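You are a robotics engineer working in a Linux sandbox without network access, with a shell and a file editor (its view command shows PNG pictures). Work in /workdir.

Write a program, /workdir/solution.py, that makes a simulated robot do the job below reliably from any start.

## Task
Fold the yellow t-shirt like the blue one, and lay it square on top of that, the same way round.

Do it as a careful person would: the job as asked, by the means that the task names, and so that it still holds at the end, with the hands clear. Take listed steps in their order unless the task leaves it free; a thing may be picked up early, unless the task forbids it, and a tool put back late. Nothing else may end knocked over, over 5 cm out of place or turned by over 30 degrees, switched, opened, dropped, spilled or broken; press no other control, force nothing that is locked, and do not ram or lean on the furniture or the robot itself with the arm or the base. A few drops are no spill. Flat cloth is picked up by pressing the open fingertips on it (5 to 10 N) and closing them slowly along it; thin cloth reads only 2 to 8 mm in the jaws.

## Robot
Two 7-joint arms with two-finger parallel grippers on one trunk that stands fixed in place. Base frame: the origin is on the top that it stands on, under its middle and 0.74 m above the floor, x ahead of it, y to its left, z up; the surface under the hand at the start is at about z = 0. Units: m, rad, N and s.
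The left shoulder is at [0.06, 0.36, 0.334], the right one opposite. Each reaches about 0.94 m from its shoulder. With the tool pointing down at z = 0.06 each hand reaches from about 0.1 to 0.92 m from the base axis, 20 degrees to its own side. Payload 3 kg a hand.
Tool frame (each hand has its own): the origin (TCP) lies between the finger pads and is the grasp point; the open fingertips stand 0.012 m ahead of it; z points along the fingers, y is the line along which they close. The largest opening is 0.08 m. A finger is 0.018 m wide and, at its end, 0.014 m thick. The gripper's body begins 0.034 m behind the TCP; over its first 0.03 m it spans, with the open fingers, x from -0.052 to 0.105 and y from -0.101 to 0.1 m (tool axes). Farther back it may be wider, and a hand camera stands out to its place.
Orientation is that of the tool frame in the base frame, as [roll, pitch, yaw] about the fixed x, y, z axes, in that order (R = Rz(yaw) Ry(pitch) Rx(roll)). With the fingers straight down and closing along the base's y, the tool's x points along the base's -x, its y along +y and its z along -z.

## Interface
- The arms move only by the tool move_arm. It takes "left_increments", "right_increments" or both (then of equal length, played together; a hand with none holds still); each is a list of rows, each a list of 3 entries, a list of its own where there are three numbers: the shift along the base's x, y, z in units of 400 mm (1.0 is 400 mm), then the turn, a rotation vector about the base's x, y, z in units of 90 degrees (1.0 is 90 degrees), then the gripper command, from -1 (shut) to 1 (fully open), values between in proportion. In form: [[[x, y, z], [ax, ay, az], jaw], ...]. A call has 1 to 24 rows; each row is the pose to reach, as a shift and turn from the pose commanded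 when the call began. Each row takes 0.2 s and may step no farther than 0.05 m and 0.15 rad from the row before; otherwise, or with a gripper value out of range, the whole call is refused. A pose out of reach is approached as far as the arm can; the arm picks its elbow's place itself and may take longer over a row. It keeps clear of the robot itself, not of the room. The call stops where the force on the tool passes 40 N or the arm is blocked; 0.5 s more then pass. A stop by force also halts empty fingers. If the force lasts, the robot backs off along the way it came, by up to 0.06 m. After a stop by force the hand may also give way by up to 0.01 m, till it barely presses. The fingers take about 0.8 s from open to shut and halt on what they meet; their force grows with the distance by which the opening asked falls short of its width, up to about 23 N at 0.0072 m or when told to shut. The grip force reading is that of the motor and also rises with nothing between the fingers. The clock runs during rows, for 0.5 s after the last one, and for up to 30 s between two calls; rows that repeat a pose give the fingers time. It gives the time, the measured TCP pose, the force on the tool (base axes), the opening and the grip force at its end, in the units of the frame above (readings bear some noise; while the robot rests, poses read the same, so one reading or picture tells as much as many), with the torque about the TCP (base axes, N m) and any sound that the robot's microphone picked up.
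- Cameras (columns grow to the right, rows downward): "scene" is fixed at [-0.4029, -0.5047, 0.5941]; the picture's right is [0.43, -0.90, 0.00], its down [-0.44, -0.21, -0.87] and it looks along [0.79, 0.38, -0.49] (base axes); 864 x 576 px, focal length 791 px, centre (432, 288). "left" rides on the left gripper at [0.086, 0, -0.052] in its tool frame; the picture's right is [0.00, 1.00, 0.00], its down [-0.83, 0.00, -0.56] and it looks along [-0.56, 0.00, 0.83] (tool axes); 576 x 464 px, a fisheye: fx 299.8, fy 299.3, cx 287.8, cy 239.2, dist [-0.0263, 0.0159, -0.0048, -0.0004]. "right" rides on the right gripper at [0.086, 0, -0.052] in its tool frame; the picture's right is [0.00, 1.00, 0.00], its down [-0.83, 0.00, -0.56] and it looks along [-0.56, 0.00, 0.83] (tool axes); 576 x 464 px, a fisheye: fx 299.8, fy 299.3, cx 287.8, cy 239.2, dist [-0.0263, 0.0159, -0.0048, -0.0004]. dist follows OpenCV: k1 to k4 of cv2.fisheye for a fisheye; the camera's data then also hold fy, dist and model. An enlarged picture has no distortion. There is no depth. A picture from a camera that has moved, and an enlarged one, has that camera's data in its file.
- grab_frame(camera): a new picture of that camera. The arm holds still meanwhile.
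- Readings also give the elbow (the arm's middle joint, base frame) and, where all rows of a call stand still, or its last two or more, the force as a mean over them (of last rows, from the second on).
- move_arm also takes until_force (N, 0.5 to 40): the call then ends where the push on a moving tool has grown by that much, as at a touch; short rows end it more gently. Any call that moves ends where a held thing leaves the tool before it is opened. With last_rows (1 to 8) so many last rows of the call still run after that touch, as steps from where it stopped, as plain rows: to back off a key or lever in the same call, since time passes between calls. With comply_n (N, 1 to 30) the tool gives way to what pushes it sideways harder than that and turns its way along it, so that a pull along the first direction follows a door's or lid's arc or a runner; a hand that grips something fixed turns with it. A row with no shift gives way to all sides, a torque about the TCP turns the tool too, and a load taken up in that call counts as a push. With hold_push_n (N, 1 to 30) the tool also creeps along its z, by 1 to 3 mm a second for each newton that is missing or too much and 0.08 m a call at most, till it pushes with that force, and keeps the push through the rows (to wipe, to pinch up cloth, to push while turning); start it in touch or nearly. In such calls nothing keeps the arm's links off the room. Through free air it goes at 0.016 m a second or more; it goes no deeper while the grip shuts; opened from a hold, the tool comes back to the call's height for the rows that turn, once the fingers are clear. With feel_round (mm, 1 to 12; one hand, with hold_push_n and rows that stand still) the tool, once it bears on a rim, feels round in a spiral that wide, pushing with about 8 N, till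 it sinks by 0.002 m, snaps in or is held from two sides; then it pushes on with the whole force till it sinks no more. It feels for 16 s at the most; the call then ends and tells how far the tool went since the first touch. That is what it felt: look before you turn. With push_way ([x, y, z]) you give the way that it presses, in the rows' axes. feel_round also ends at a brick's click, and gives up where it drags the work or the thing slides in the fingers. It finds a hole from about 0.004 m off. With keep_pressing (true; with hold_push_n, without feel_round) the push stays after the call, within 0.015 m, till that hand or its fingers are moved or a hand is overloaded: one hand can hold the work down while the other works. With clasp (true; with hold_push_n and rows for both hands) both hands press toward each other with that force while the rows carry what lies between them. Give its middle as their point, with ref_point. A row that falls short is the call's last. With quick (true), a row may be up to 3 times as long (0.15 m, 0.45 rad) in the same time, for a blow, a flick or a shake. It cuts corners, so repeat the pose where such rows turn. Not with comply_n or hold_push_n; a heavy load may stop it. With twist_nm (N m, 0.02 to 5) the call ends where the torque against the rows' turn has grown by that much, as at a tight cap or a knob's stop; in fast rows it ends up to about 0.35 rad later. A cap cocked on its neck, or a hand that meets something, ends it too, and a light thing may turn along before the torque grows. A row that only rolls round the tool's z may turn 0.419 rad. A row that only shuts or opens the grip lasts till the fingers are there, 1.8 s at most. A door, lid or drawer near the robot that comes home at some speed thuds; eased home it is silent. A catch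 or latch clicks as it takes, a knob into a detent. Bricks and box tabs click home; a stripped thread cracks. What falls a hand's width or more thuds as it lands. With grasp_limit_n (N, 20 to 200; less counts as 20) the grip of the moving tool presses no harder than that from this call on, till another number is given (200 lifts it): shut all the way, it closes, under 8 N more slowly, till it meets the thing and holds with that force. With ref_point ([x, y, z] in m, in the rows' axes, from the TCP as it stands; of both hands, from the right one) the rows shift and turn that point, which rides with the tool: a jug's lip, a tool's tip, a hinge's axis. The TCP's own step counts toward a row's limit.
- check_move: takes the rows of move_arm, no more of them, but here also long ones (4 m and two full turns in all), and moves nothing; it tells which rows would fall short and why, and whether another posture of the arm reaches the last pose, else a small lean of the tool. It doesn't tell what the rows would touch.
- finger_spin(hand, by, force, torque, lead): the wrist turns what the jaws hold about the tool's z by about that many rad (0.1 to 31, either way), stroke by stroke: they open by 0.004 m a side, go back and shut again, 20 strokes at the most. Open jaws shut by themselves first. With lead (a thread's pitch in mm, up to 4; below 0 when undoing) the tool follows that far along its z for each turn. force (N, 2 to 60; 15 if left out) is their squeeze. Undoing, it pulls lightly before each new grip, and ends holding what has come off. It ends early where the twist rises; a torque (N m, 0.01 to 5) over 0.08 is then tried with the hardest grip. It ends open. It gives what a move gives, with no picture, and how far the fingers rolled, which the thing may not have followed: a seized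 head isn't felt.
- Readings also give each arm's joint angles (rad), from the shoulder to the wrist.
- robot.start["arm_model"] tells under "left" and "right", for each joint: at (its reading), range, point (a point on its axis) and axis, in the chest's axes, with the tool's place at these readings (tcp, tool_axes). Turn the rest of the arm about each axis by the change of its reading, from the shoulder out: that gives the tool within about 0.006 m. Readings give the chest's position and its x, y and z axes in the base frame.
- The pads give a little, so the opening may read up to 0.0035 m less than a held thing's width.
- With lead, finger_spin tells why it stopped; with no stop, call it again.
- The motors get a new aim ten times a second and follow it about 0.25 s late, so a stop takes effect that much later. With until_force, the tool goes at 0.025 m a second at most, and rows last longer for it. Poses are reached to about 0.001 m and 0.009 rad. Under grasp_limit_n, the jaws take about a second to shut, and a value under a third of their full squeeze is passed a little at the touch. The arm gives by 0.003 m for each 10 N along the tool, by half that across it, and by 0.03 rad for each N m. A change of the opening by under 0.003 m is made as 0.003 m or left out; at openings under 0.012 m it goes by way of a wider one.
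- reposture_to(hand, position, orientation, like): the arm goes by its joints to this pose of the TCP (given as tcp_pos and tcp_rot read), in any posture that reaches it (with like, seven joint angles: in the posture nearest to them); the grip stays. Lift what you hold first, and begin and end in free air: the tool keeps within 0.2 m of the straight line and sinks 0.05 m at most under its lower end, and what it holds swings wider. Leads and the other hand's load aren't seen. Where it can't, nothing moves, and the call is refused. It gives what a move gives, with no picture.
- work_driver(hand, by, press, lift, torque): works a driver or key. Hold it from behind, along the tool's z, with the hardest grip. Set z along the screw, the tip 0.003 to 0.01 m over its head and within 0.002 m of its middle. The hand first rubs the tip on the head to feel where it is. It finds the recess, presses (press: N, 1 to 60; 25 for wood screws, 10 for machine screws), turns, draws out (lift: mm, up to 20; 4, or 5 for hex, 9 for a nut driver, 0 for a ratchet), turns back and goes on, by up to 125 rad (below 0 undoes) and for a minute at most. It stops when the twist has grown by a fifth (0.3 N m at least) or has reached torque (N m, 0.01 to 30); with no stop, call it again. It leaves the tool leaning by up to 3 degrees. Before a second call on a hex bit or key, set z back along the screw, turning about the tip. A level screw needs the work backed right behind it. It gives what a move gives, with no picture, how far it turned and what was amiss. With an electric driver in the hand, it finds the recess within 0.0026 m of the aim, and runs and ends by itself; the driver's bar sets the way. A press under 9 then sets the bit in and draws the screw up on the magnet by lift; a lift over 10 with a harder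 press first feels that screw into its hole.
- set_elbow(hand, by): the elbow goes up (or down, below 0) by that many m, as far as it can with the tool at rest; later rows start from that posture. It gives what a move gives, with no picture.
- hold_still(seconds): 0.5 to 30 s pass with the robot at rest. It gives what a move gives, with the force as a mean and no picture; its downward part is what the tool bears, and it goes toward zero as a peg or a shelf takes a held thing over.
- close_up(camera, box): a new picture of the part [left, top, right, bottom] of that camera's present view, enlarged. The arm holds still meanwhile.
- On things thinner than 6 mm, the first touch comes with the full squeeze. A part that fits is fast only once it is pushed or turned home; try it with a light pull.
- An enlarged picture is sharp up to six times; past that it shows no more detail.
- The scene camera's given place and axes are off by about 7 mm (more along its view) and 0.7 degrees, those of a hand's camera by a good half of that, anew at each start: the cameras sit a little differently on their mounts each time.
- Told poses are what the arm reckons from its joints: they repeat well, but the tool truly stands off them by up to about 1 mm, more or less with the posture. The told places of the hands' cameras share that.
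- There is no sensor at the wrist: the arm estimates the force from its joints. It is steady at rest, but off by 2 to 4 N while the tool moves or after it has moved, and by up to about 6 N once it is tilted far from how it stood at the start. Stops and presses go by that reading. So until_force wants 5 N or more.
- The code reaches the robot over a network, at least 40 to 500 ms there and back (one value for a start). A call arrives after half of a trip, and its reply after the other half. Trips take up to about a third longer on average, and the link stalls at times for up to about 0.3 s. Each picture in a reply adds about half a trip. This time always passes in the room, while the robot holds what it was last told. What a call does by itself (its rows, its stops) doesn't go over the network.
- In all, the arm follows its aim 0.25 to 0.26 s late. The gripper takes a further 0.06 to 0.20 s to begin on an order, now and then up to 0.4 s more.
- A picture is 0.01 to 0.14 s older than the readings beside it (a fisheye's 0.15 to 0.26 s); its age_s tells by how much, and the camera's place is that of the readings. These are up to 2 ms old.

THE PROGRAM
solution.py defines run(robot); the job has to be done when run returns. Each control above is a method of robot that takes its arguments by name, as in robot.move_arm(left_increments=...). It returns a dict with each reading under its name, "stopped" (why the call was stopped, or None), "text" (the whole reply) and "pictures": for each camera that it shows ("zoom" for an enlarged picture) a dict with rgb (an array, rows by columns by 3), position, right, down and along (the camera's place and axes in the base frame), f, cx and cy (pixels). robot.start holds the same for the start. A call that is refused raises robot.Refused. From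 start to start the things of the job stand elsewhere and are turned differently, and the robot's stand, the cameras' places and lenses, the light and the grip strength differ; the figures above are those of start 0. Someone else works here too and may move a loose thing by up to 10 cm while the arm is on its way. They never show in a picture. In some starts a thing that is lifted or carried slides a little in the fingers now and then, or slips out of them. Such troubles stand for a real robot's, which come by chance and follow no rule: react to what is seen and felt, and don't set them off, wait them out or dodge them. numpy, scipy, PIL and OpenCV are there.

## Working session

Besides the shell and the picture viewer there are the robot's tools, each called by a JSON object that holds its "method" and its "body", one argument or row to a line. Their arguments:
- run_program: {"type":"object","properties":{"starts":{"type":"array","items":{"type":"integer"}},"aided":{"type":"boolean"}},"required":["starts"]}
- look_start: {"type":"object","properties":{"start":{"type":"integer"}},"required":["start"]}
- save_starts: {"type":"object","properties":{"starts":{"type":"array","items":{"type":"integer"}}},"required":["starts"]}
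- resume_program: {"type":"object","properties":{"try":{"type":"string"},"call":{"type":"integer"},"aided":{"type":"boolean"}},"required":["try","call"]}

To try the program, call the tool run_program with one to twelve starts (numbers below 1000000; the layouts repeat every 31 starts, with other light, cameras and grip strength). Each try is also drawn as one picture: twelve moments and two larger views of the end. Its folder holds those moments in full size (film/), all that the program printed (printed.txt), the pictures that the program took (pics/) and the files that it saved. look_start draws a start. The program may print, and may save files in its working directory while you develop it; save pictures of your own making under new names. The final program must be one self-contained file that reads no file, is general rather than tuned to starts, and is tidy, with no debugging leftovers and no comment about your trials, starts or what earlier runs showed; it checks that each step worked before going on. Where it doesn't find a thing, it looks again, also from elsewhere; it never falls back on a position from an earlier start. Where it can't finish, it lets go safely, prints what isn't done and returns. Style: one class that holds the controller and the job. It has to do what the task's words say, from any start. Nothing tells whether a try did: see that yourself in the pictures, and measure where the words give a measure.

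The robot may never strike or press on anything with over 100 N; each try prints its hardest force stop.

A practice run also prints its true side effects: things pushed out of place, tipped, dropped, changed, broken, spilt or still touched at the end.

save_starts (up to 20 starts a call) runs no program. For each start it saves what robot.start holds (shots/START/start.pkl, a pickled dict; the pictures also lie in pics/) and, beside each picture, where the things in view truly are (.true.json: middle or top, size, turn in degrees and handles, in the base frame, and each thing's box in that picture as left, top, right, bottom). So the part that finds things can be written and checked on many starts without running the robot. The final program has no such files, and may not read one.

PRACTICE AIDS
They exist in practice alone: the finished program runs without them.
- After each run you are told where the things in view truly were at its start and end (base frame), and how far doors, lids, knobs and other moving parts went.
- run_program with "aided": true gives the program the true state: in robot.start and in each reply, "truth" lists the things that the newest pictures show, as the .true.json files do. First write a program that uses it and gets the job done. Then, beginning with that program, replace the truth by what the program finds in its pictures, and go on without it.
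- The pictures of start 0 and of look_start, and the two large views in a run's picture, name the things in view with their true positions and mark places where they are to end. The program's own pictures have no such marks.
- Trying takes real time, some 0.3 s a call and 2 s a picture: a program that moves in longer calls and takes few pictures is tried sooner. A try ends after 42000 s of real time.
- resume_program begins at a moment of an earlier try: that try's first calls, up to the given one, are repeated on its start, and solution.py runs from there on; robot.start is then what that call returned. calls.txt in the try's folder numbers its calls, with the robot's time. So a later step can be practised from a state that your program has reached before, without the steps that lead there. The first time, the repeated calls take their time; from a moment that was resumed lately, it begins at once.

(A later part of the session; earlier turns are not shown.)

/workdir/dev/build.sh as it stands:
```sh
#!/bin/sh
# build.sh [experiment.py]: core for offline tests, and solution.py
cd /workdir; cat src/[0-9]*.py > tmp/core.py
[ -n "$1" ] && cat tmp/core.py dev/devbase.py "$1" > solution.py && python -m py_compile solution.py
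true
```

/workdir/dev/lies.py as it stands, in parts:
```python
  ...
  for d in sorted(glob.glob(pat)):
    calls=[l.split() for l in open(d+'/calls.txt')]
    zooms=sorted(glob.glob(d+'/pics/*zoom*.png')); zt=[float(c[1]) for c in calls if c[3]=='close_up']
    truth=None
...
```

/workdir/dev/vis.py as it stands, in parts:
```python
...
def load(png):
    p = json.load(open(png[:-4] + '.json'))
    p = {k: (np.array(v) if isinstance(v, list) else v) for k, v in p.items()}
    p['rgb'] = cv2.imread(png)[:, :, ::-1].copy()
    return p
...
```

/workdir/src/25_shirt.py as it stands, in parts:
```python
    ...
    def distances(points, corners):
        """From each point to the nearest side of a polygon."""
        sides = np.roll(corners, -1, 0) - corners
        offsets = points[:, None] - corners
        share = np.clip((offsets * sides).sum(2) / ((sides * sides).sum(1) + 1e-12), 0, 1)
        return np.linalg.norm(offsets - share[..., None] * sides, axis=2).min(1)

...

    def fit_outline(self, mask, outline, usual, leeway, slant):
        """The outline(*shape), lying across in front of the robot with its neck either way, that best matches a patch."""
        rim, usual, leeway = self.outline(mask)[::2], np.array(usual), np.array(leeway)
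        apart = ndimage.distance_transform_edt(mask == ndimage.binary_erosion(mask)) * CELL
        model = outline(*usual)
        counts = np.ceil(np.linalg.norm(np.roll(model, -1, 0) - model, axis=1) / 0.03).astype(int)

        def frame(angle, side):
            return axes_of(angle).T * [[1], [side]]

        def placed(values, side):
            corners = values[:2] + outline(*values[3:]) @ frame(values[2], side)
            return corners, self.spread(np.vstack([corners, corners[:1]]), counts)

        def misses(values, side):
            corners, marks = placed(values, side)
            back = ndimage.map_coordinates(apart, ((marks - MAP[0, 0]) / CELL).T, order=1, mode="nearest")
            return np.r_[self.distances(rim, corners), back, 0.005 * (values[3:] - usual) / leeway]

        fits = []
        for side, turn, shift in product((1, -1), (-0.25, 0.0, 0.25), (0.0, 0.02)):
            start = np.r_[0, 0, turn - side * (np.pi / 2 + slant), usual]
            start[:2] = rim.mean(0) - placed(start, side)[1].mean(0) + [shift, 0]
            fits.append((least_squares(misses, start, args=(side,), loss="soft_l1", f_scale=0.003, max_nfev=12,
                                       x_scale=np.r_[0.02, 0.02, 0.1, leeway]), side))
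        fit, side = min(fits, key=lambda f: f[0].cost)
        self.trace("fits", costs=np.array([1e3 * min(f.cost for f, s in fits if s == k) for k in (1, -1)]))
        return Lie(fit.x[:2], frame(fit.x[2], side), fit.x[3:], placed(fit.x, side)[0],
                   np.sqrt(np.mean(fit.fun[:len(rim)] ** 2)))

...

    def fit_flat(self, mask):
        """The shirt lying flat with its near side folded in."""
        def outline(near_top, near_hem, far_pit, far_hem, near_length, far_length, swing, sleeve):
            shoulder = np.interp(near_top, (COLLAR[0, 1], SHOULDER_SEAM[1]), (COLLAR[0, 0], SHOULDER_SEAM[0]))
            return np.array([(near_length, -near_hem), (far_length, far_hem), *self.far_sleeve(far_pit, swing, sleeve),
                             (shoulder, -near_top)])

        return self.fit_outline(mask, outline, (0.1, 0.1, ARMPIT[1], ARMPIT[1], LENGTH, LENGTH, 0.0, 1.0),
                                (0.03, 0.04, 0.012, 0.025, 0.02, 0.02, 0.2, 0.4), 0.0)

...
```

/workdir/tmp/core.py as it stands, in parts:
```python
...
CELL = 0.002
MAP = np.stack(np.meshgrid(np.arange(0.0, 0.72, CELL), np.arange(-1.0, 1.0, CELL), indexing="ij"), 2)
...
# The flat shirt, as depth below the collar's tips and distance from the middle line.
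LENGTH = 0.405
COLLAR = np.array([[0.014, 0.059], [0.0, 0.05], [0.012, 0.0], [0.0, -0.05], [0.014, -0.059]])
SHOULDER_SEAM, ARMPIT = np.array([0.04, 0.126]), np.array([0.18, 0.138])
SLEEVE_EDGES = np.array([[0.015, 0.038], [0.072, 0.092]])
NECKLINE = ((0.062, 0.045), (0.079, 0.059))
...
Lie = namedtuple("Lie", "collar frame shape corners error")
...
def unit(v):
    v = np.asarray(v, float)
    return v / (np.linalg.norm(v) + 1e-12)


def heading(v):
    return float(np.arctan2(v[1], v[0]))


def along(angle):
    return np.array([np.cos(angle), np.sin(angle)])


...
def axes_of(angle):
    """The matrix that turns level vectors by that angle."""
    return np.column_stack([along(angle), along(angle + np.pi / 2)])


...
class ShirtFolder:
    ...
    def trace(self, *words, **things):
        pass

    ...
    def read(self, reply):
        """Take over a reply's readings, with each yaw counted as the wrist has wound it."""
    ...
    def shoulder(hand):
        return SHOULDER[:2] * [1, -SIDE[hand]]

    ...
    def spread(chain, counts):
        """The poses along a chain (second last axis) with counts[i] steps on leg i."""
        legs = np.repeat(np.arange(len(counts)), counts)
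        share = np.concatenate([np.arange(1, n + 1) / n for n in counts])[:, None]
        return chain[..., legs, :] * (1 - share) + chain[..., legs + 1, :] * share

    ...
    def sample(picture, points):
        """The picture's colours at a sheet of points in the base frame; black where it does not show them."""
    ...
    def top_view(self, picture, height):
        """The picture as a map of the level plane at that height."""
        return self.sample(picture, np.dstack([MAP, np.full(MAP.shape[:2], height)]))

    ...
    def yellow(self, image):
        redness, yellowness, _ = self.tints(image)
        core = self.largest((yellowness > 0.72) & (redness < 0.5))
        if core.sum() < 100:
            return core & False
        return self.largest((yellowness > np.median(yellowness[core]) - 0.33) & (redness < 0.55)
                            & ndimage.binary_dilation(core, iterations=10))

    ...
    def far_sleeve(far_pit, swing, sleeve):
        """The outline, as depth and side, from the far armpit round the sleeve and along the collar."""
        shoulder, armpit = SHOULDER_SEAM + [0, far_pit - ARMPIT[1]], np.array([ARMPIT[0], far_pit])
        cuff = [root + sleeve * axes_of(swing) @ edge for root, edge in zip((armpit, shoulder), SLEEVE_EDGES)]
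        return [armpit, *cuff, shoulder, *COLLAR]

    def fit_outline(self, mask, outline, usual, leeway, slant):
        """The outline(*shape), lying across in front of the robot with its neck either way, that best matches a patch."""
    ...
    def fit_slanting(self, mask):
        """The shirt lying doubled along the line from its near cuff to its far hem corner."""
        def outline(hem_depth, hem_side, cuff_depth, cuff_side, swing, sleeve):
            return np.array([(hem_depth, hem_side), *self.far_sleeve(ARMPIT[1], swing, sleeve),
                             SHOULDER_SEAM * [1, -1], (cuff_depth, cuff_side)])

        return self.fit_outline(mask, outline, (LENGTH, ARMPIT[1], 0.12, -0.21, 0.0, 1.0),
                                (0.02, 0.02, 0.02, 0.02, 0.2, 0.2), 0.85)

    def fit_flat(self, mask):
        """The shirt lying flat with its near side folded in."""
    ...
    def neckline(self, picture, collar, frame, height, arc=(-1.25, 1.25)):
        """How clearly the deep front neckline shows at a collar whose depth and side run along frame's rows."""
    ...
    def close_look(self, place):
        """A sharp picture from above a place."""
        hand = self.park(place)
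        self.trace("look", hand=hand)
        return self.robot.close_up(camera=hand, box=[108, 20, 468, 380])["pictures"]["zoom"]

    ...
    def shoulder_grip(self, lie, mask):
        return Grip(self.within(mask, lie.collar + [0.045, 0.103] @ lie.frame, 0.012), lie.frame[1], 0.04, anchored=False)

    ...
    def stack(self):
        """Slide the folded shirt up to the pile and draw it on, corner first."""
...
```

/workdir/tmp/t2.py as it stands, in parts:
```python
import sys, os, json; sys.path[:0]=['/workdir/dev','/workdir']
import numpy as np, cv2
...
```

```bash
cd /workdir; cp -r src tmp/src_021; python - <<'E'
import json,glob
for n in (0,6,13,14,19,26):
    for cam in ('left','scene'):
        for f in glob.glob(f'/workdir/runs/00[567]_start{n}/pics/*{cam}.true.json')+[f'/workdir/shots/{n}/pics/000_{cam}.true.json']:
            for t in json.load(open(f))['things']:
                if 'shirt' not in t['name'] and 'peg ' not in t['name'][:4] or 'tin' in t['name']: print(n,cam,{k:v for k,v in t.items() if k!='box'})
E
sed -n 1,12p runs/021_start14/printed.txt; cat dev/vis.py
```

```text
6 left {'name': 'wooden peg', 'centre': [0.516, 0.64, 0.012], 'size': [0.072, 0.016, 0.016], 'yaw': -87.0, 'tilt': 0, 'foot_top_z': [0.004, 0.02]}
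6 left {'name': 'wooden peg', 'centre': [0.54, 0.64, 0.012], 'size': [0.072, 0.016, 0.016], 'yaw': 88.0, 'tilt': 0, 'foot_top_z': [0.004, 0.02]}
6 left {'name': 'peg tin', 'centre': [0.54, 0.64, 0.018], 'size': [0.11, 0.085, 0.035], 'yaw': -90.0, 'tilt': 0, 'foot_top_z': [0.0, 0.035]}
6 left {'name': 'wooden peg', 'centre': [0.563, 0.64, 0.012], 'size': [0.072, 0.016, 0.016], 'yaw': -92.0, 'tilt': 0, 'foot_top_z': [0.004, 0.02]}
6 scene {'name': 'wooden peg', 'centre': [0.516, 0.64, 0.012], 'size': [0.072, 0.016, 0.016], 'yaw': -87.0, 'tilt': 0, 'foot_top_z': [0.004, 0.02]}
6 scene {'name': 'wooden peg', 'centre': [0.54, 0.64, 0.012], 'size': [0.072, 0.016, 0.016], 'yaw': 88.0, 'tilt': 0, 'foot_top_z': [0.004, 0.02]}
6 scene {'name': 'peg tin', 'centre': [0.54, 0.64, 0.018], 'size': [0.11, 0.085, 0.035], 'yaw': -90.0, 'tilt': 0, 'foot_top_z': [0.0, 0.035]}
6 scene {'name': 'wooden peg', 'centre': [0.563, 0.64, 0.012], 'size': [0.072, 0.016, 0.016], 'yaw': -92.0, 'tilt': 0, 'foot_top_z': [0.004, 0.02]}
13 left {'name': 'wooden peg', 'centre': [0.516, 0.54, 0.012], 'size': [0.072, 0.016, 0.016], 'yaw': -87.0, 'tilt': 0, 'foot_top_z': [0.004, 0.02]}
13 left {'name': 'wooden peg', 'centre': [0.54, 0.54, 0.012], 'size': [0.072, 0.016, 0.016], 'yaw': 88.0, 'tilt': 0, 'foot_top_z': [0.004, 0.02]}
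13 left {'name': 'peg tin', 'centre': [0.54, 0.54, 0.018], 'size': [0.11, 0.085, 0.035], 'yaw': -90.0, 'tilt': 0, 'foot_top_z': [0.0, 0.035]}
13 left {'name': 'wooden peg', 'centre': [0.563, 0.54, 0.012], 'size': [0.072, 0.016, 0.016], 'yaw': -92.0, 'tilt': 0, 'foot_top_z': [0.004, 0.02]}
13 scene {'name': 'wooden peg', 'centre': [0.516, 0.54, 0.012], 'size': [0.072, 0.016, 0.016], 'yaw': -87.0, 'tilt': 0, 'foot_top_z': [0.004, 0.02]}
13 scene {'name': 'wooden peg', 'centre': [0.54, 0.54, 0.012], 'size': [0.072, 0.016, 0.016], 'yaw': 88.0, 'tilt': 0, 'foot_top_z': [0.004, 0.02]}
13 scene {'name': 'peg tin', 'centre': [0.54, 0.54, 0.018], 'size': [0.11, 0.085, 0.035], 'yaw': -90.0, 'tilt': 0, 'foot_top_z': [0.0, 0.035]}
13 scene {'name': 'wooden peg', 'centre': [0.563, 0.54, 0.012], 'size': [0.072, 0.016, 0.016], 'yaw': -92.0, 'tilt': 0, 'foot_top_z': [0.004, 0.02]}
14 left {'name': 'wooden peg', 'centre': [0.516, 0.64, 0.012], 'size': [0.072, 0.016, 0.016], 'yaw': -87.0, 'tilt': 0, 'foot_top_z': [0.004, 0.02]}
14 left {'name': 'wooden peg', 'centre': [0.54, 0.64, 0.012], 'size': [0.072, 0.016, 0.016], 'yaw': 88.0, 'tilt': 0, 'foot_top_z': [0.004, 0.02]}
14 left {'name': 'peg tin', 'centre': [0.54, 0.64, 0.018], 'size': [0.11, 0.085, 0.035], 'yaw': -90.0, 'tilt': 0, 'foot_top_z': [0.0, 0.035]}
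14 left {'name': 'wooden peg', 'centre': [0.563, 0.64, 0.012], 'size': [0.072, 0.016, 0.016], 'yaw': -92.0, 'tilt': 0, 'foot_top_z': [0.004, 0.02]}
14 scene {'name': 'wooden peg', 'centre': [0.516, 0.64, 0.012], 'size': [0.072, 0.016, 0.016], 'yaw': -87.0, 'tilt': 0, 'foot_top_z': [0.004, 0.02]}
14 scene {'name': 'wooden peg', 'centre': [0.54, 0.64, 0.012], 'size': [0.072, 0.016, 0.016], 'yaw': 88.0, 'tilt': 0, 'foot_top_z': [0.004, 0.02]}
14 scene {'name': 'peg tin', 'centre': [0.54, 0.64, 0.018], 'size': [0.11, 0.085, 0.035], 'yaw': -90.0, 'tilt': 0, 'foot_top_z': [0.0, 0.035]}
14 scene {'name': 'wooden peg', 'centre': [0.563, 0.64, 0.012], 'size': [0.072, 0.016, 0.016], 'yaw': -92.0, 'tilt': 0, 'foot_top_z': [0.004, 0.02]}
19 left {'name': 'wooden peg', 'centre': [0.466, 0.69, 0.012], 'size': [0.072, 0.016, 0.016], 'yaw': -87.0, 'tilt': 0, 'foot_top_z': [0.004, 0.02]}
19 left {'name': 'wooden peg', 'centre': [0.49, 0.69, 0.012], 'size': [0.072, 0.016, 0.016], 'yaw': 88.0, 'tilt': 0, 'foot_top_z': [0.004, 0.02]}
19 left {'name': 'peg tin', 'centre': [0.49, 0.69, 0.018], 'size': [0.11, 0.085, 0.035], 'yaw': -90.0, 'tilt': 0, 'foot_top_z': [0.0, 0.035]}
19 left {'name': 'wooden peg', 'centre': [0.513, 0.69, 0.012], 'size': [0.072, 0.016, 0.016], 'yaw': -92.0, 'tilt': 0, 'foot_top_z': [0.004, 0.02]}
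19 scene {'name': 'wooden peg', 'centre': [0.466, 0.69, 0.012], 'size': [0.072, 0.016, 0.016], 'yaw': -87.0, 'tilt': 0, 'foot_top_z': [0.004, 0.02]}
19 scene {'name': 'wooden peg', 'centre': [0.49, 0.69, 0.012], 'size': [0.072, 0.016, 0.016], 'yaw': 88.0, 'tilt': 0, 'foot_top_z': [0.004, 0.02]}
19 scene {'name': 'peg tin', 'centre': [0.49, 0.69, 0.018], 'size': [0.11, 0.085, 0.035], 'yaw': -90.0, 'tilt': 0, 'foot_top_z': [0.0, 0.035]}
19 scene {'name': 'wooden peg', 'centre': [0.513, 0.69, 0.012], 'size': [0.072, 0.016, 0.016], 'yaw': -92.0, 'tilt': 0, 'foot_top_z': [0.004, 0.02]}
26 left {'name': 'wooden peg', 'centre': [0.516, 0.54, 0.012], 'size': [0.072, 0.016, 0.016], 'yaw': -87.0, 'tilt': 0, 'foot_top_z': [0.004, 0.02]}
26 left {'name': 'wooden peg', 'centre': [0.563, 0.54, 0.012], 'size': [0.072, 0.016, 0.016], 'yaw': -92.0, 'tilt': 0, 'foot_top_z': [0.004, 0.02]}
26 left {'name': 'wooden peg', 'centre': [0.54, 0.54, 0.012], 'size': [0.072, 0.016, 0.016], 'yaw': 88.0, 'tilt': 0, 'foot_top_z': [0.004, 0.02]}
26 left {'name': 'peg tin', 'centre': [0.54, 0.54, 0.018], 'size': [0.11, 0.085, 0.035], 'yaw': -90.0, 'tilt': 0, 'foot_top_z': [0.0, 0.035]}
26 scene {'name': 'wooden peg', 'centre': [0.516, 0.54, 0.012], 'size': [0.072, 0.016, 0.016], 'yaw': -87.0, 'tilt': 0, 'foot_top_z': [0.004, 0.02]}
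26 scene {'name': 'wooden peg', 'centre': [0.563, 0.54, 0.012], 'size': [0.072, 0.016, 0.016], 'yaw': -92.0, 'tilt': 0, 'foot_top_z': [0.004, 0.02]}
26 scene {'name': 'wooden peg', 'centre': [0.54, 0.54, 0.012], 'size': [0.072, 0.016, 0.016], 'yaw': 88.0, 'tilt': 0, 'foot_top_z': [0.004, 0.02]}
26 scene {'name': 'peg tin', 'centre': [0.54, 0.54, 0.018], 'size': [0.11, 0.085, 0.035], 'yaw': -90.0, 'tilt': 0, 'foot_top_z': [0.0, 0.035]}
import cv2, json, pickle, glob, os, sys
import numpy as np
def load(png):
    p = json.load(open(png[:-4] + '.json'))
    p = {k: (np.array(v) if isinstance(v, list) else v) for k, v in p.items()}
    p['rgb'] = cv2.imread(png)[:, :, ::-1].copy()
    return p
def project(p, P):
    d = np.asarray(P, float) - p['position']
    x, y, z = d @ p['right'], d @ p['down'], d @ p['along']
    if p.get('model') == 'fisheye':
        r = np.hypot(x, y) + 1e-12
        th = np.arctan2(r, z); k = p['dist']
        td = th * (1 + k[0] * th**2 + k[1] * th**4 + k[2] * th**6 + k[3] * th**8)
        u, v = p['f'] * td * x / r + p['cx'], p['fy'] * td * y / r + p['cy']
        bad = th > 1.2
    else:
        u, v = p['f'] * x / z + p['cx'], p['f'] * y / z + p['cy']; bad = z <= 0
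    return np.where(bad, -1e4, u), np.where(bad, -1e4, v)
def ortho(p, z=0.0, xr=(-0.2, 0.85), yr=(-0.9, 0.9), res=0.002, grid=True):
    xs = np.arange(xr[1], xr[0], -res); ys = np.arange(yr[1], yr[0], -res)
    X, Y = np.meshgrid(xs, ys, indexing='ij')
    u, v = project(p, np.stack([X, Y, np.full_like(X, z)], -1))
    im = cv2.remap(p['rgb'], (u - .5).astype(np.float32), (v - .5).astype(np.float32), cv2.INTER_LINEAR)
    if grid:
        for x in np.arange(np.ceil(xr[0] * 10) / 10, xr[1], 0.1):
            for y in np.arange(np.ceil(yr[0] * 10) / 10, yr[1], 0.1):
                cv2.circle(im, (int(round((yr[1] - y) / res)), int(round((xr[1] - x) / res))), 1, (255, 255, 255), -1)
            cv2.putText(im, f'{x:.1f}', (2, int((xr[1] - x) / res) + 4), 0, 0.4, (0, 255, 255), 1)
        for y in np.arange(np.ceil(yr[0] * 10) / 10, yr[1], 0.1):
            cv2.putText(im, f'{y:.1f}', (int((yr[1] - y) / res) - 12, 12), 0, 0.4, (0, 255, 255), 1)
    return im
def save(name, rgb): cv2.imwrite(name, np.ascontiguousarray(rgb[:, :, ::-1]))
def montage(ims, cols, w=None, labels=None):
    out = []
    H = None
    for i, im in enumerate(ims):
        if isinstance(im, str):
            lab = os.path.basename(im)[:-4]; im = cv2.imread(im)[:, :, ::-1]
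        else: lab = ''
        if labels: lab = labels[i]
        if w: im = cv2.resize(im, (w, int(im.shape[0] * w / im.shape[1])), interpolation=cv2.INTER_AREA)
        im = np.ascontiguousarray(im)
        cv2.putText(im, lab, (4, im.shape[0] - 6), 0, 0.5, (255, 0, 255), 1, cv2.LINE_AA)
        out.append(im)
    H = max(i.shape[0] for i in out); W = max(i.shape[1] for i in out)
    out = [np.pad(i, ((0, H - i.shape[0]), (0, W - i.shape[1]), (0, 0))) for i in out]
    while len(out) % cols: out.append(np.zeros_like(out[0]))
    return np.vstack([np.hstack(out[i:i + cols]) for i in range(0, len(out), cols)])
```

```bash
cd /workdir; python dev/lies.py tmp/a.png slanting 4 420 'runs/021_start*'; grep -h slanting runs/021_start*/log.txt | cut -c1-150
```

```text
 108.2   840 slanting shape=[ 0.357  0.224  0.093 -0.246 -0.646  1.049] error=0.009
 206.1  1567 slanting shape=[ 0.421  0.243  0.096 -0.213 -0.185  1.221] error=0.008
 123.3   959 slanting shape=[ 0.415  0.165  0.082 -0.229  0.509  0.463] error=0.007
 256.2  2259 slanting shape=[ 0.383  0.15   0.057 -0.239 -0.958  0.275] error=0.008
 229.8  2009 slanting shape=[ 0.373  0.171  0.051 -0.243 -0.896  0.622] error=0.007
 371.6  2992 slanting shape=[ 0.373  0.174  0.051 -0.228  0.161  1.183] error=0.004
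  93.4   775 slanting shape=[ 0.31   0.206  0.245 -0.253  0.611  0.412] error=0.012
 193.2  1527 slanting shape=[ 0.4    0.182  0.101 -0.24   0.126  1.127] error=0.006
 298.1  2603 slanting shape=[ 0.201  0.246  0.088 -0.234  0.     1.63 ] error=0.005
  79.6   665 slanting shape=[ 0.438  0.152  0.116 -0.252 -0.075  1.243] error=0.006
 165.0  1157 slanting shape=[ 0.437  0.126  0.07  -0.238 -0.153  1.116] error=0.007
```

View /workdir/tmp/a.png

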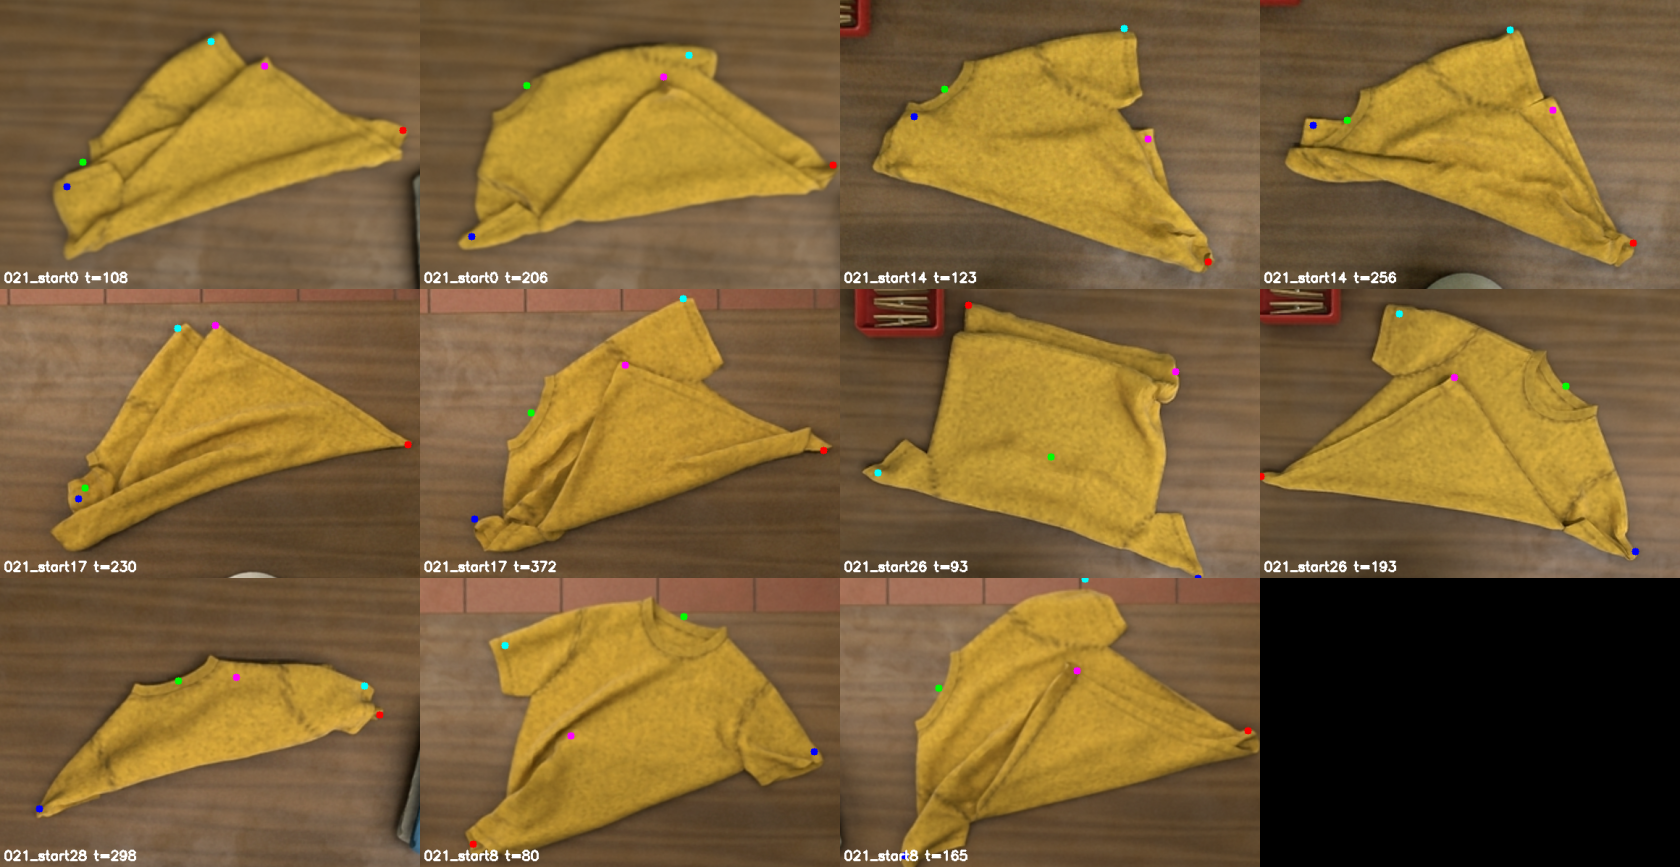

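```bash
cd /workdir; python - <<'E'
import re
def sub(f,a,b,n=1):
    s=open(f).read(); assert s.count(a)>=1,(f,a); open(f,'w').write(s.replace(a,b) if n==0 else s.replace(a,b,n))
sub('src/00_head.py','''LENGTH = 0.405
COLLAR = np.array([[0.014, 0.059], [0.0, 0.05], [0.012, 0.0], [0.0, -0.05], [0.014, -0.059]])
SHOULDER_SEAM, ARMPIT = np.array([0.04, 0.126]), np.array([0.18, 0.138])
SLEEVE_EDGES = np.array([[0.015, 0.038], [0.072, 0.092]])''','''LENGTH = 0.425
COLLAR = np.array([[0.014, 0.06], [0.0, 0.051], [0.012, 0.0], [0.0, -0.051], [0.014, -0.06]])
SHOULDER_SEAM, ARMPIT = np.array([0.043, 0.135]), np.array([0.183, 0.15])
SLEEVE_EDGES = np.array([[0.015, 0.042], [0.072, 0.1]])''')
sub('src/25_shirt.py','''        """The shirt lying doubled along the line from its near cuff to its far hem corner."""
        def outline(hem_depth, hem_side, cuff_depth, cuff_side, swing, sleeve):
            return np.array([(hem_depth, hem_side), *self.far_sleeve(ARMPIT[1], swing, sleeve),
                             SHOULDER_SEAM * [1, -1], (cuff_depth, cuff_side)])

        return self.fit_outline(mask, outline, (LENGTH, ARMPIT[1], 0.12, -0.21, 0.0, 1.0),
                                (0.02, 0.02, 0.02, 0.02, 0.2, 0.2), 0.85)
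''','''        """The shirt lying doubled along the line from its far hem corner to its near cuff or shoulder."""
        def outline(hem_depth, hem_side, end_depth, end_side, swing, sleeve):
            hem, end = np.array([hem_depth, hem_side]), np.array([end_depth, end_side])
            crease, other = unit(end - hem), np.array([0.0, -2 * ARMPIT[1]])
            mirrored = hem + 0.9 * (2 * (other @ crease) * crease - other)
            return np.array([hem, (mirrored[0], max(mirrored[1], hem_side)), *self.far_sleeve(ARMPIT[1], swing, sleeve),
                             (0.036, max(0.75 * end_side, -SHOULDER_SEAM[1])), end])

        return min((self.fit_outline(mask, outline, (LENGTH - 0.01, ARMPIT[1], *end, 0.0, 1.0),
                                     (0.012, 0.015, 0.025, 0.025, 0.15, 0.12), slant)
                    for end, slant in (((0.11, -0.23), 0.87), ((0.06, -0.16), 0.7))), key=lambda lie: lie.error)
''')
E
cat > dev/fits.py <<'E'
"""fits.py out TAG cols width runs... : redo the fit offline on the close-ups at a trace tag"""
import sys,re,glob,os,ast; sys.path[:0]=['/workdir/dev','/workdir/tmp']
import numpy as np, cv2, vis
import core as so
out,tag,cols,w=sys.argv[1],sys.argv[2],int(sys.argv[3]),int(sys.argv[4])
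np.set_printoptions(precision=3,suppress=True,linewidth=200)
X=so.ShirtFolder; x=X.__new__(X)
ims=[]
for pat in sys.argv[5:]:
  for d in sorted(glob.glob(pat)):
    calls=[l.split() for l in open(d+'/calls.txt')]
    zooms=sorted(glob.glob(d+'/pics/*zoom*.png')); zt=[float(c[1]) for c in calls if c[3]=='close_up'][-len(zooms):]
    truth=None
    for l in open(d+'/log.txt'):
        m=re.search(r'cross (\S+) (\[\[.*\]\]) neck (\[.*?\])',l)
        if m: truth=np.array(ast.literal_eval(m[2])+[ast.literal_eval(m[3])]); cross=float(m[1])
        ws=l.split()
        if len(ws)>2 and ws[2]==tag:
            t=float(ws[0]); k=min(range(len(zt)),key=lambda i:abs(zt[i]-t-.1))
            p=vis.load(zooms[k]); v=x.top_view(p,.004); mk=x.yellow(v); c=so.MAP[mk].mean(0)
            g=np.stack(np.meshgrid(c[0]+np.arange(.2,-.2,-.001),c[1]+np.arange(.29,-.29,-.001),.004,indexing='ij'),3)[:,:,0]
            im=X.sample(p,g); im=np.clip(im.astype(float)*200/np.percentile(im[...,0],95),0,255).astype(np.uint8)
            px=lambda q:(int((c[1]+.29-q[1])*1000),int((c[0]+.2-q[0])*1000))
            if truth is not None:
                for q,col in zip(truth,[(255,0,0),(255,0,255),(0,0,255),(0,255,255),(0,255,0)]): cv2.circle(im,px(q),4,col,-1)
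            lie=x.fit_slanting(mk) if tag=='slanting' else x.fit_flat(mk)
            cv2.polylines(im,[np.array([px(q) for q in lie.corners])],True,(0,255,255),1)
            x.table=np.array([.7,-1,1]); cv2.circle(im,px(x.shoulder_grip(lie,mk).place),6,(255,255,255),2)
            extra=''
            if tag=='lie':
                extra=f' front {x.neckline(p,lie.collar,lie.frame,.004,(0.3,1.45))[0]:.2f} cross {cross}'
                if hasattr(x,'roughness'): extra+=f' rough {x.roughness(p,lie):.3f}'
            print(os.path.basename(d),t,lie.shape,round(lie.error,4),extra)
            cv2.putText(im,f"{os.path.basename(d)} t={t:.0f} e={lie.error*1000:.1f}",(5,390),0,.7,(255,255,255),2)
            ims.append(cv2.resize(im,(w,int(w*400/580)),interpolation=cv2.INTER_AREA))
while len(ims)%cols: ims.append(ims[0]*0)
cv2.imwrite(out,np.vstack([np.hstack(ims[i:i+cols]) for i in range(0,len(ims),cols)])[...,::-1])
E
dev/build.sh; time python dev/fits.py tmp/a.png slanting 4 420 'runs/021_start*'
```

```text
021_start0 108.2 [ 0.41   0.204  0.041 -0.134  0.143  0.949] 0.0059 
021_start0 206.1 [ 0.425  0.203  0.074 -0.193 -0.272  1.219] 0.005 
021_start14 123.3 [ 0.429  0.161  0.063 -0.172  0.304  0.905] 0.0046 
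021_start14 256.2 [ 0.387  0.138  0.042 -0.235 -1.079  0.51 ] 0.0076 
021_start17 229.8 [ 0.38   0.162  0.033 -0.213 -0.77   0.714] 0.0071 
021_start17 371.6 [ 0.369  0.154  0.028 -0.229  0.065  1.083] 0.0049 
021_start26 93.4 [ 0.282  0.223  0.282 -0.239  1.32   0.178] 0.0114 
021_start26 193.2 [ 0.408  0.162  0.078 -0.22   0.009  1.159] 0.0058 
021_start28 298.1 [ 0.361  0.262  0.022 -0.081 -0.193  1.229] 0.0063 
021_start8 79.6 [ 0.436  0.148  0.113 -0.247 -0.139  1.066] 0.0062 
021_start8 165.0 [ 0.437  0.138  0.076 -0.236 -0.179  0.875] 0.0072 
real	0m8.545s
user	0m8.595s
sys	0m0.117s
```

View /workdir/tmp/a.png

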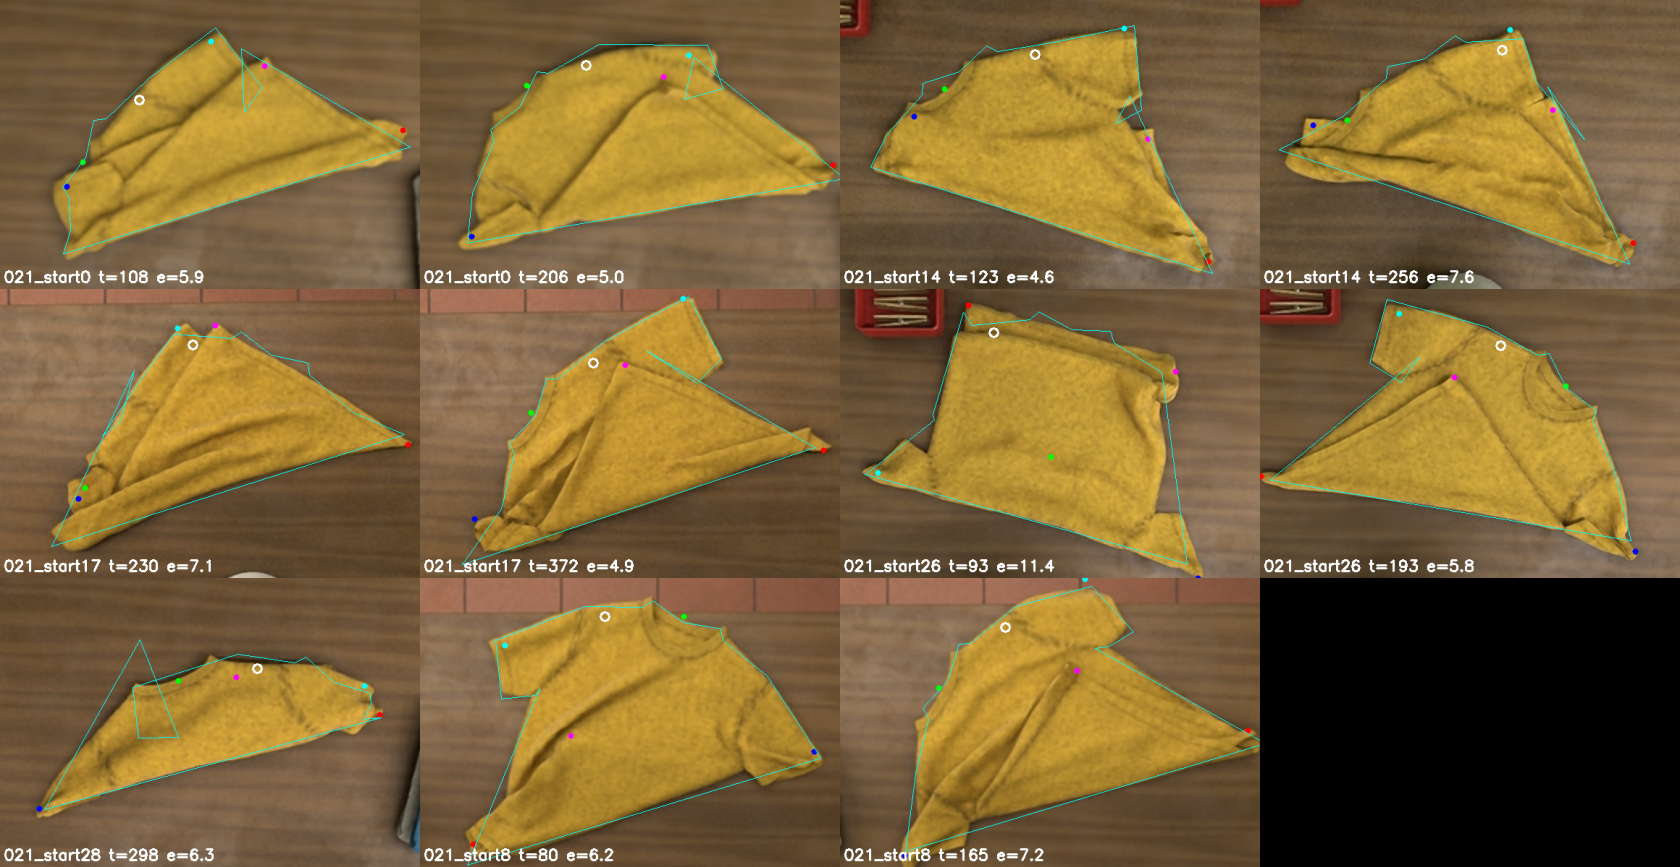

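```bash
cd /workdir; python - <<'E'
s=open('src/25_shirt.py').read()
a=s.index('    def fit_outline'); b=s.index('    def fit_flat')
s=s[:a]+'''    def fit_outline(self, mask, outline, guesses, leeway):
        """The outline(*shape), lying across in front of the robot with its neck either way, that best matches a patch.

        Each guess is a usual shape and how far it lies turned."""
        rim, leeway = self.outline(mask)[::2], np.array(leeway)
        outside = ndimage.distance_transform_edt(~mask) * CELL
        model = outline(*guesses[0][0])
        counts = np.ceil(np.linalg.norm(np.roll(model, -1, 0) - model, axis=1) / 0.03).astype(int)

        def frame(angle, side):
            return axes_of(angle).T * [[1], [side]]

        def placed(values, side):
            corners = values[:2] + outline(*values[3:]) @ frame(values[2], side)
            return corners, self.spread(np.vstack([corners, corners[:1]]), counts)

        def misses(values, side, usual):
            corners, marks = placed(values, side)
            back = ndimage.map_coordinates(outside, ((marks - MAP[0, 0]) / CELL).T, order=1, mode="nearest")
            strain = (values[3:] - usual) / leeway
            return np.r_[self.distances(rim, corners), back, 0.005 * strain * (1 + strain ** 2)]

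        fits = []
        for (usual, slant), side, turn, shift in product(guesses, (1, -1), (-0.25, 0.0, 0.25), (0.0, 0.02)):
            start = np.r_[0, 0, turn - side * (np.pi / 2 + slant), usual]
            start[:2] = rim.mean(0) - placed(start, side)[1].mean(0) + [shift, 0]
            fits.append((least_squares(misses, start, args=(side, usual), loss="soft_l1", f_scale=0.003, max_nfev=15,
                                       x_scale=np.r_[0.02, 0.02, 0.1, leeway]), side))
        fit, side = min(fits, key=lambda f: f[0].cost)
        self.trace("fits", costs=np.array([1e3 * min(f.cost for f, s in fits if s == k) for k in (1, -1)]))
        return Lie(fit.x[:2], frame(fit.x[2], side), fit.x[3:], placed(fit.x, side)[0],
                   np.sqrt(np.sum(fit.fun ** 2) / len(rim)))

    def fit_slanting(self, mask):
        """The shirt lying doubled along the line from its far hem corner to its near cuff or shoulder."""
        def outline(hem_depth, hem_side, end_depth, end_side, swing, sleeve, flap_turn, flap):
            hem, end = np.array([hem_depth, hem_side]), np.array([end_depth, end_side])
            other_hem = hem + flap * along(2 * heading(end - hem) + np.pi / 2 + flap_turn)
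            return np.array([hem, *self.far_sleeve(ARMPIT[1], swing, sleeve),
                             (0.036, max(0.75 * end_side, -SHOULDER_SEAM[1])), end, hem, other_hem, end])

        guesses = [((LENGTH - 0.01, ARMPIT[1], *end, 0.0, 1.0, 0.0, 0.28), slant)
                   for end, slant in (((0.1, -0.23), 0.87), ((0.03, -0.14), 0.65))]
        return self.fit_outline(mask, outline, guesses, (0.02, 0.025, 0.03, 0.035, 0.2, 0.12, 0.15, 0.02))

'''+s[b:]
s=s.replace('''        return self.fit_outline(mask, outline, (0.1, 0.1, ARMPIT[1], ARMPIT[1], LENGTH, LENGTH, 0.0, 1.0),
                                (0.03, 0.04, 0.012, 0.025, 0.02, 0.02, 0.2, 0.4), 0.0)''','''        return self.fit_outline(mask, outline, [((0.095, 0.095, ARMPIT[1], ARMPIT[1], LENGTH, LENGTH, 0.0, 0.9), 0.0)],
                                (0.03, 0.05, 0.015, 0.045, 0.03, 0.03, 0.25, 0.5))''')
open('src/25_shirt.py','w').write(s)
E
dev/build.sh; time python dev/fits.py tmp/a.png slanting 4 420 'runs/021_start*'
```

```text
021_start0 108.2 [ 0.416  0.196  0.033 -0.127  0.088  1.008  0.054  0.273] 0.0074 
021_start0 206.1 [ 0.455  0.166  0.031 -0.154 -0.23   1.068  0.024  0.289] 0.0071 
021_start14 123.3 [ 0.44   0.14   0.042 -0.156  0.175  1.055  0.115  0.284] 0.0056 
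021_start14 256.2 [ 0.427  0.131 -0.009 -0.113  0.203  0.968  0.229  0.283] 0.0086 
021_start17 229.8 [ 0.413  0.173 -0.013 -0.11   0.233  1.016  0.159  0.299] 0.0079 
021_start17 371.6 [ 0.378  0.172  0.052 -0.208  0.087  1.071  0.041  0.28 ] 0.0064 
021_start26 93.4 [ 0.383  0.119  0.087 -0.254 -0.16   1.013 -0.108  0.31 ] 0.0149 
021_start26 193.2 [ 0.408  0.168  0.081 -0.224  0.015  1.087 -0.041  0.279] 0.006 
021_start28 298.1 [ 0.402  0.227  0.007 -0.065 -0.384  1.055  0.288  0.251] 0.018 
021_start8 79.6 [ 0.435  0.142  0.106 -0.243 -0.151  1.076 -0.085  0.279] 0.0067 
021_start8 165.0 [ 0.438  0.125  0.063 -0.222 -0.177  0.968  0.002  0.28 ] 0.008 
real	0m12.016s
user	0m12.055s
sys	0m0.132s
```

View /workdir/tmp/a.png

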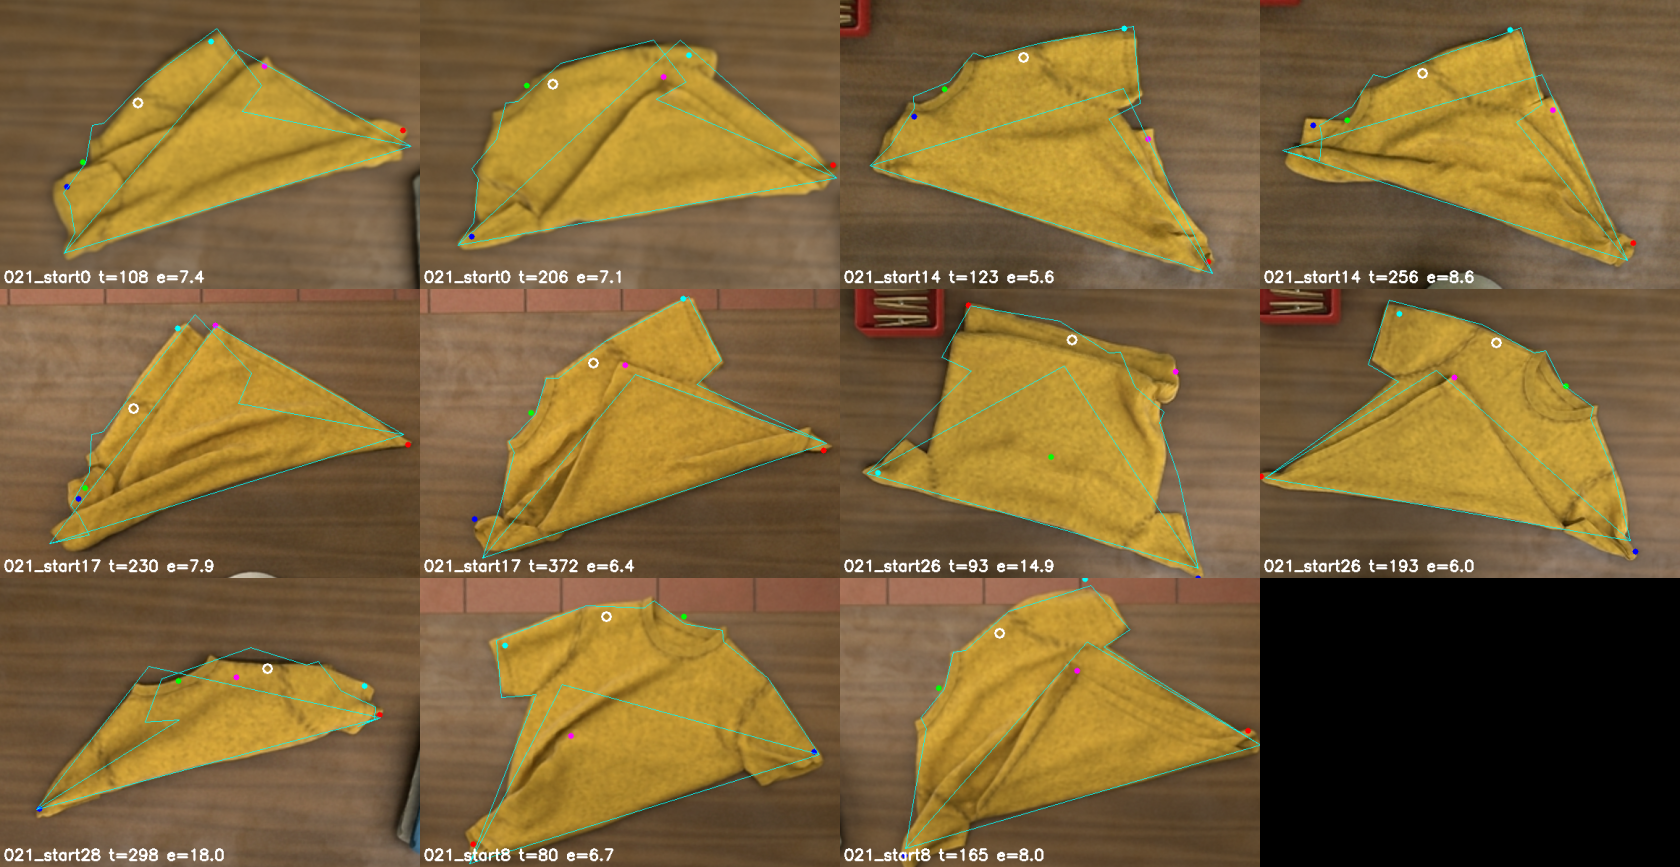

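```bash
cd /workdir; python dev/fits.py tmp/a.png lie 5 340 'runs/021_start*'
```

```text
021_start0 253.8 [ 0.091  0.026  0.127  0.118  0.42   0.379  0.13  -0.086] 0.0092  front 0.78 cross 0.022
021_start0 287.8 [ 0.073  0.009  0.139  0.104  0.38   0.406 -0.016 -0.021] 0.0092  front 0.22 cross -0.018
021_start0 335.8 [ 0.07  -0.07   0.118  0.042  0.308  0.312 -0.093  0.324] 0.0608  front 0.43 cross 0.003
021_start0 376.6 [ 0.057 -0.007  0.17   0.019  0.324  0.296 -0.107  0.58 ] 0.0533  front 0.26 cross 0.011
021_start0 419.2 [ 0.042 -0.013  0.127  0.085  0.349  0.382 -0.37   0.873] 0.0145  front 0.28 cross 0.009
021_start0 457.3 [ 0.024  0.011  0.12   0.114  0.387  0.362 -0.335  0.76 ] 0.0169  front 0.19 cross -0.041
021_start0 509.5 [ 0.031 -0.007  0.13   0.05   0.317  0.297  0.242  0.62 ] 0.0624  front 0.27 cross -0.01
021_start0 550.7 [ 0.062  0.059  0.126  0.081  0.288  0.303  0.192 -0.321] 0.0654  front 0.31 cross 0.015
021_start17 416.2 [0.092 0.148 0.151 0.079 0.372 0.419 0.205 0.324] 0.0102  front 0.93 cross 0.096
021_start17 465.0 [0.092 0.104 0.153 0.154 0.422 0.438 0.086 0.36 ] 0.0026  front 0.26 cross -0.085
021_start17 502.9 [ 0.082  0.094  0.158  0.136  0.425  0.43  -0.005  0.52 ] 0.0018  front 0.78 cross 0.061
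021_start17 541.6 [0.087 0.097 0.153 0.146 0.417 0.435 0.064 0.454] 0.0025  front 0.29 cross -0.073
021_start26 235.4 [0.024 0.04  0.114 0.089 0.425 0.415 0.243 0.794] 0.0142  front 0.20 cross -0.029
021_start26 277.1 [ 0.043  0.018  0.121  0.164  0.405  0.409 -0.266  0.615] 0.0076  front 0.27 cross 0.022
021_start26 308.9 [ 0.07   0.029  0.156  0.103  0.393  0.396  0.003 -0.002] 0.0077  front 0.31 cross -0.011
021_start26 337.4 [ 0.024  0.03   0.118  0.142  0.411  0.371 -0.278  0.587] 0.012  front 0.55 cross 0.004
021_start26 372.5 [ 0.048 -0.034  0.127  0.137  0.414  0.375 -0.575  0.599] 0.013  front 0.30 cross 0.005
021_start26 412.4 [ 0.071 -0.004  0.127  0.104  0.41   0.389 -0.235 -0.235] 0.0099  front 0.25 cross -0.008
021_start28 347.4 [ 0.102  0.046  0.119  0.146  0.311  0.329  0.232 -0.705] 0.0379  front 0.44 cross 0.04
021_start28 395.1 [ 0.112  0.025  0.139  0.104  0.375  0.377 -0.395  0.663] 0.008  front 0.24 cross -0.002
021_start28 433.7 [ 0.032 -0.017  0.13   0.115  0.435  0.394 -0.478  0.814] 0.0111  front 0.34 cross -0.012
021_start28 473.8 [ 0.06  -0.028  0.113  0.108  0.396  0.391 -0.322  0.316] 0.0126  front 0.14 cross 0.015
021_start28 513.1 [ 0.051 -0.017  0.113  0.146  0.41   0.374 -0.275  1.144] 0.0116  front 0.30 cross -0.021
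021_start28 558.0 [ 0.09   0.024  0.119  0.077  0.421  0.404  0.103 -0.063] 0.0098  front 0.70 cross 0.018
021_start8 200.8 [0.098 0.105 0.156 0.11  0.4   0.399 0.145 0.305] 0.0082  front 0.85 cross 0.08
021_start8 234.5 [0.09  0.089 0.155 0.147 0.432 0.436 0.095 0.452] 0.0024  front 0.18 cross -0.075
```

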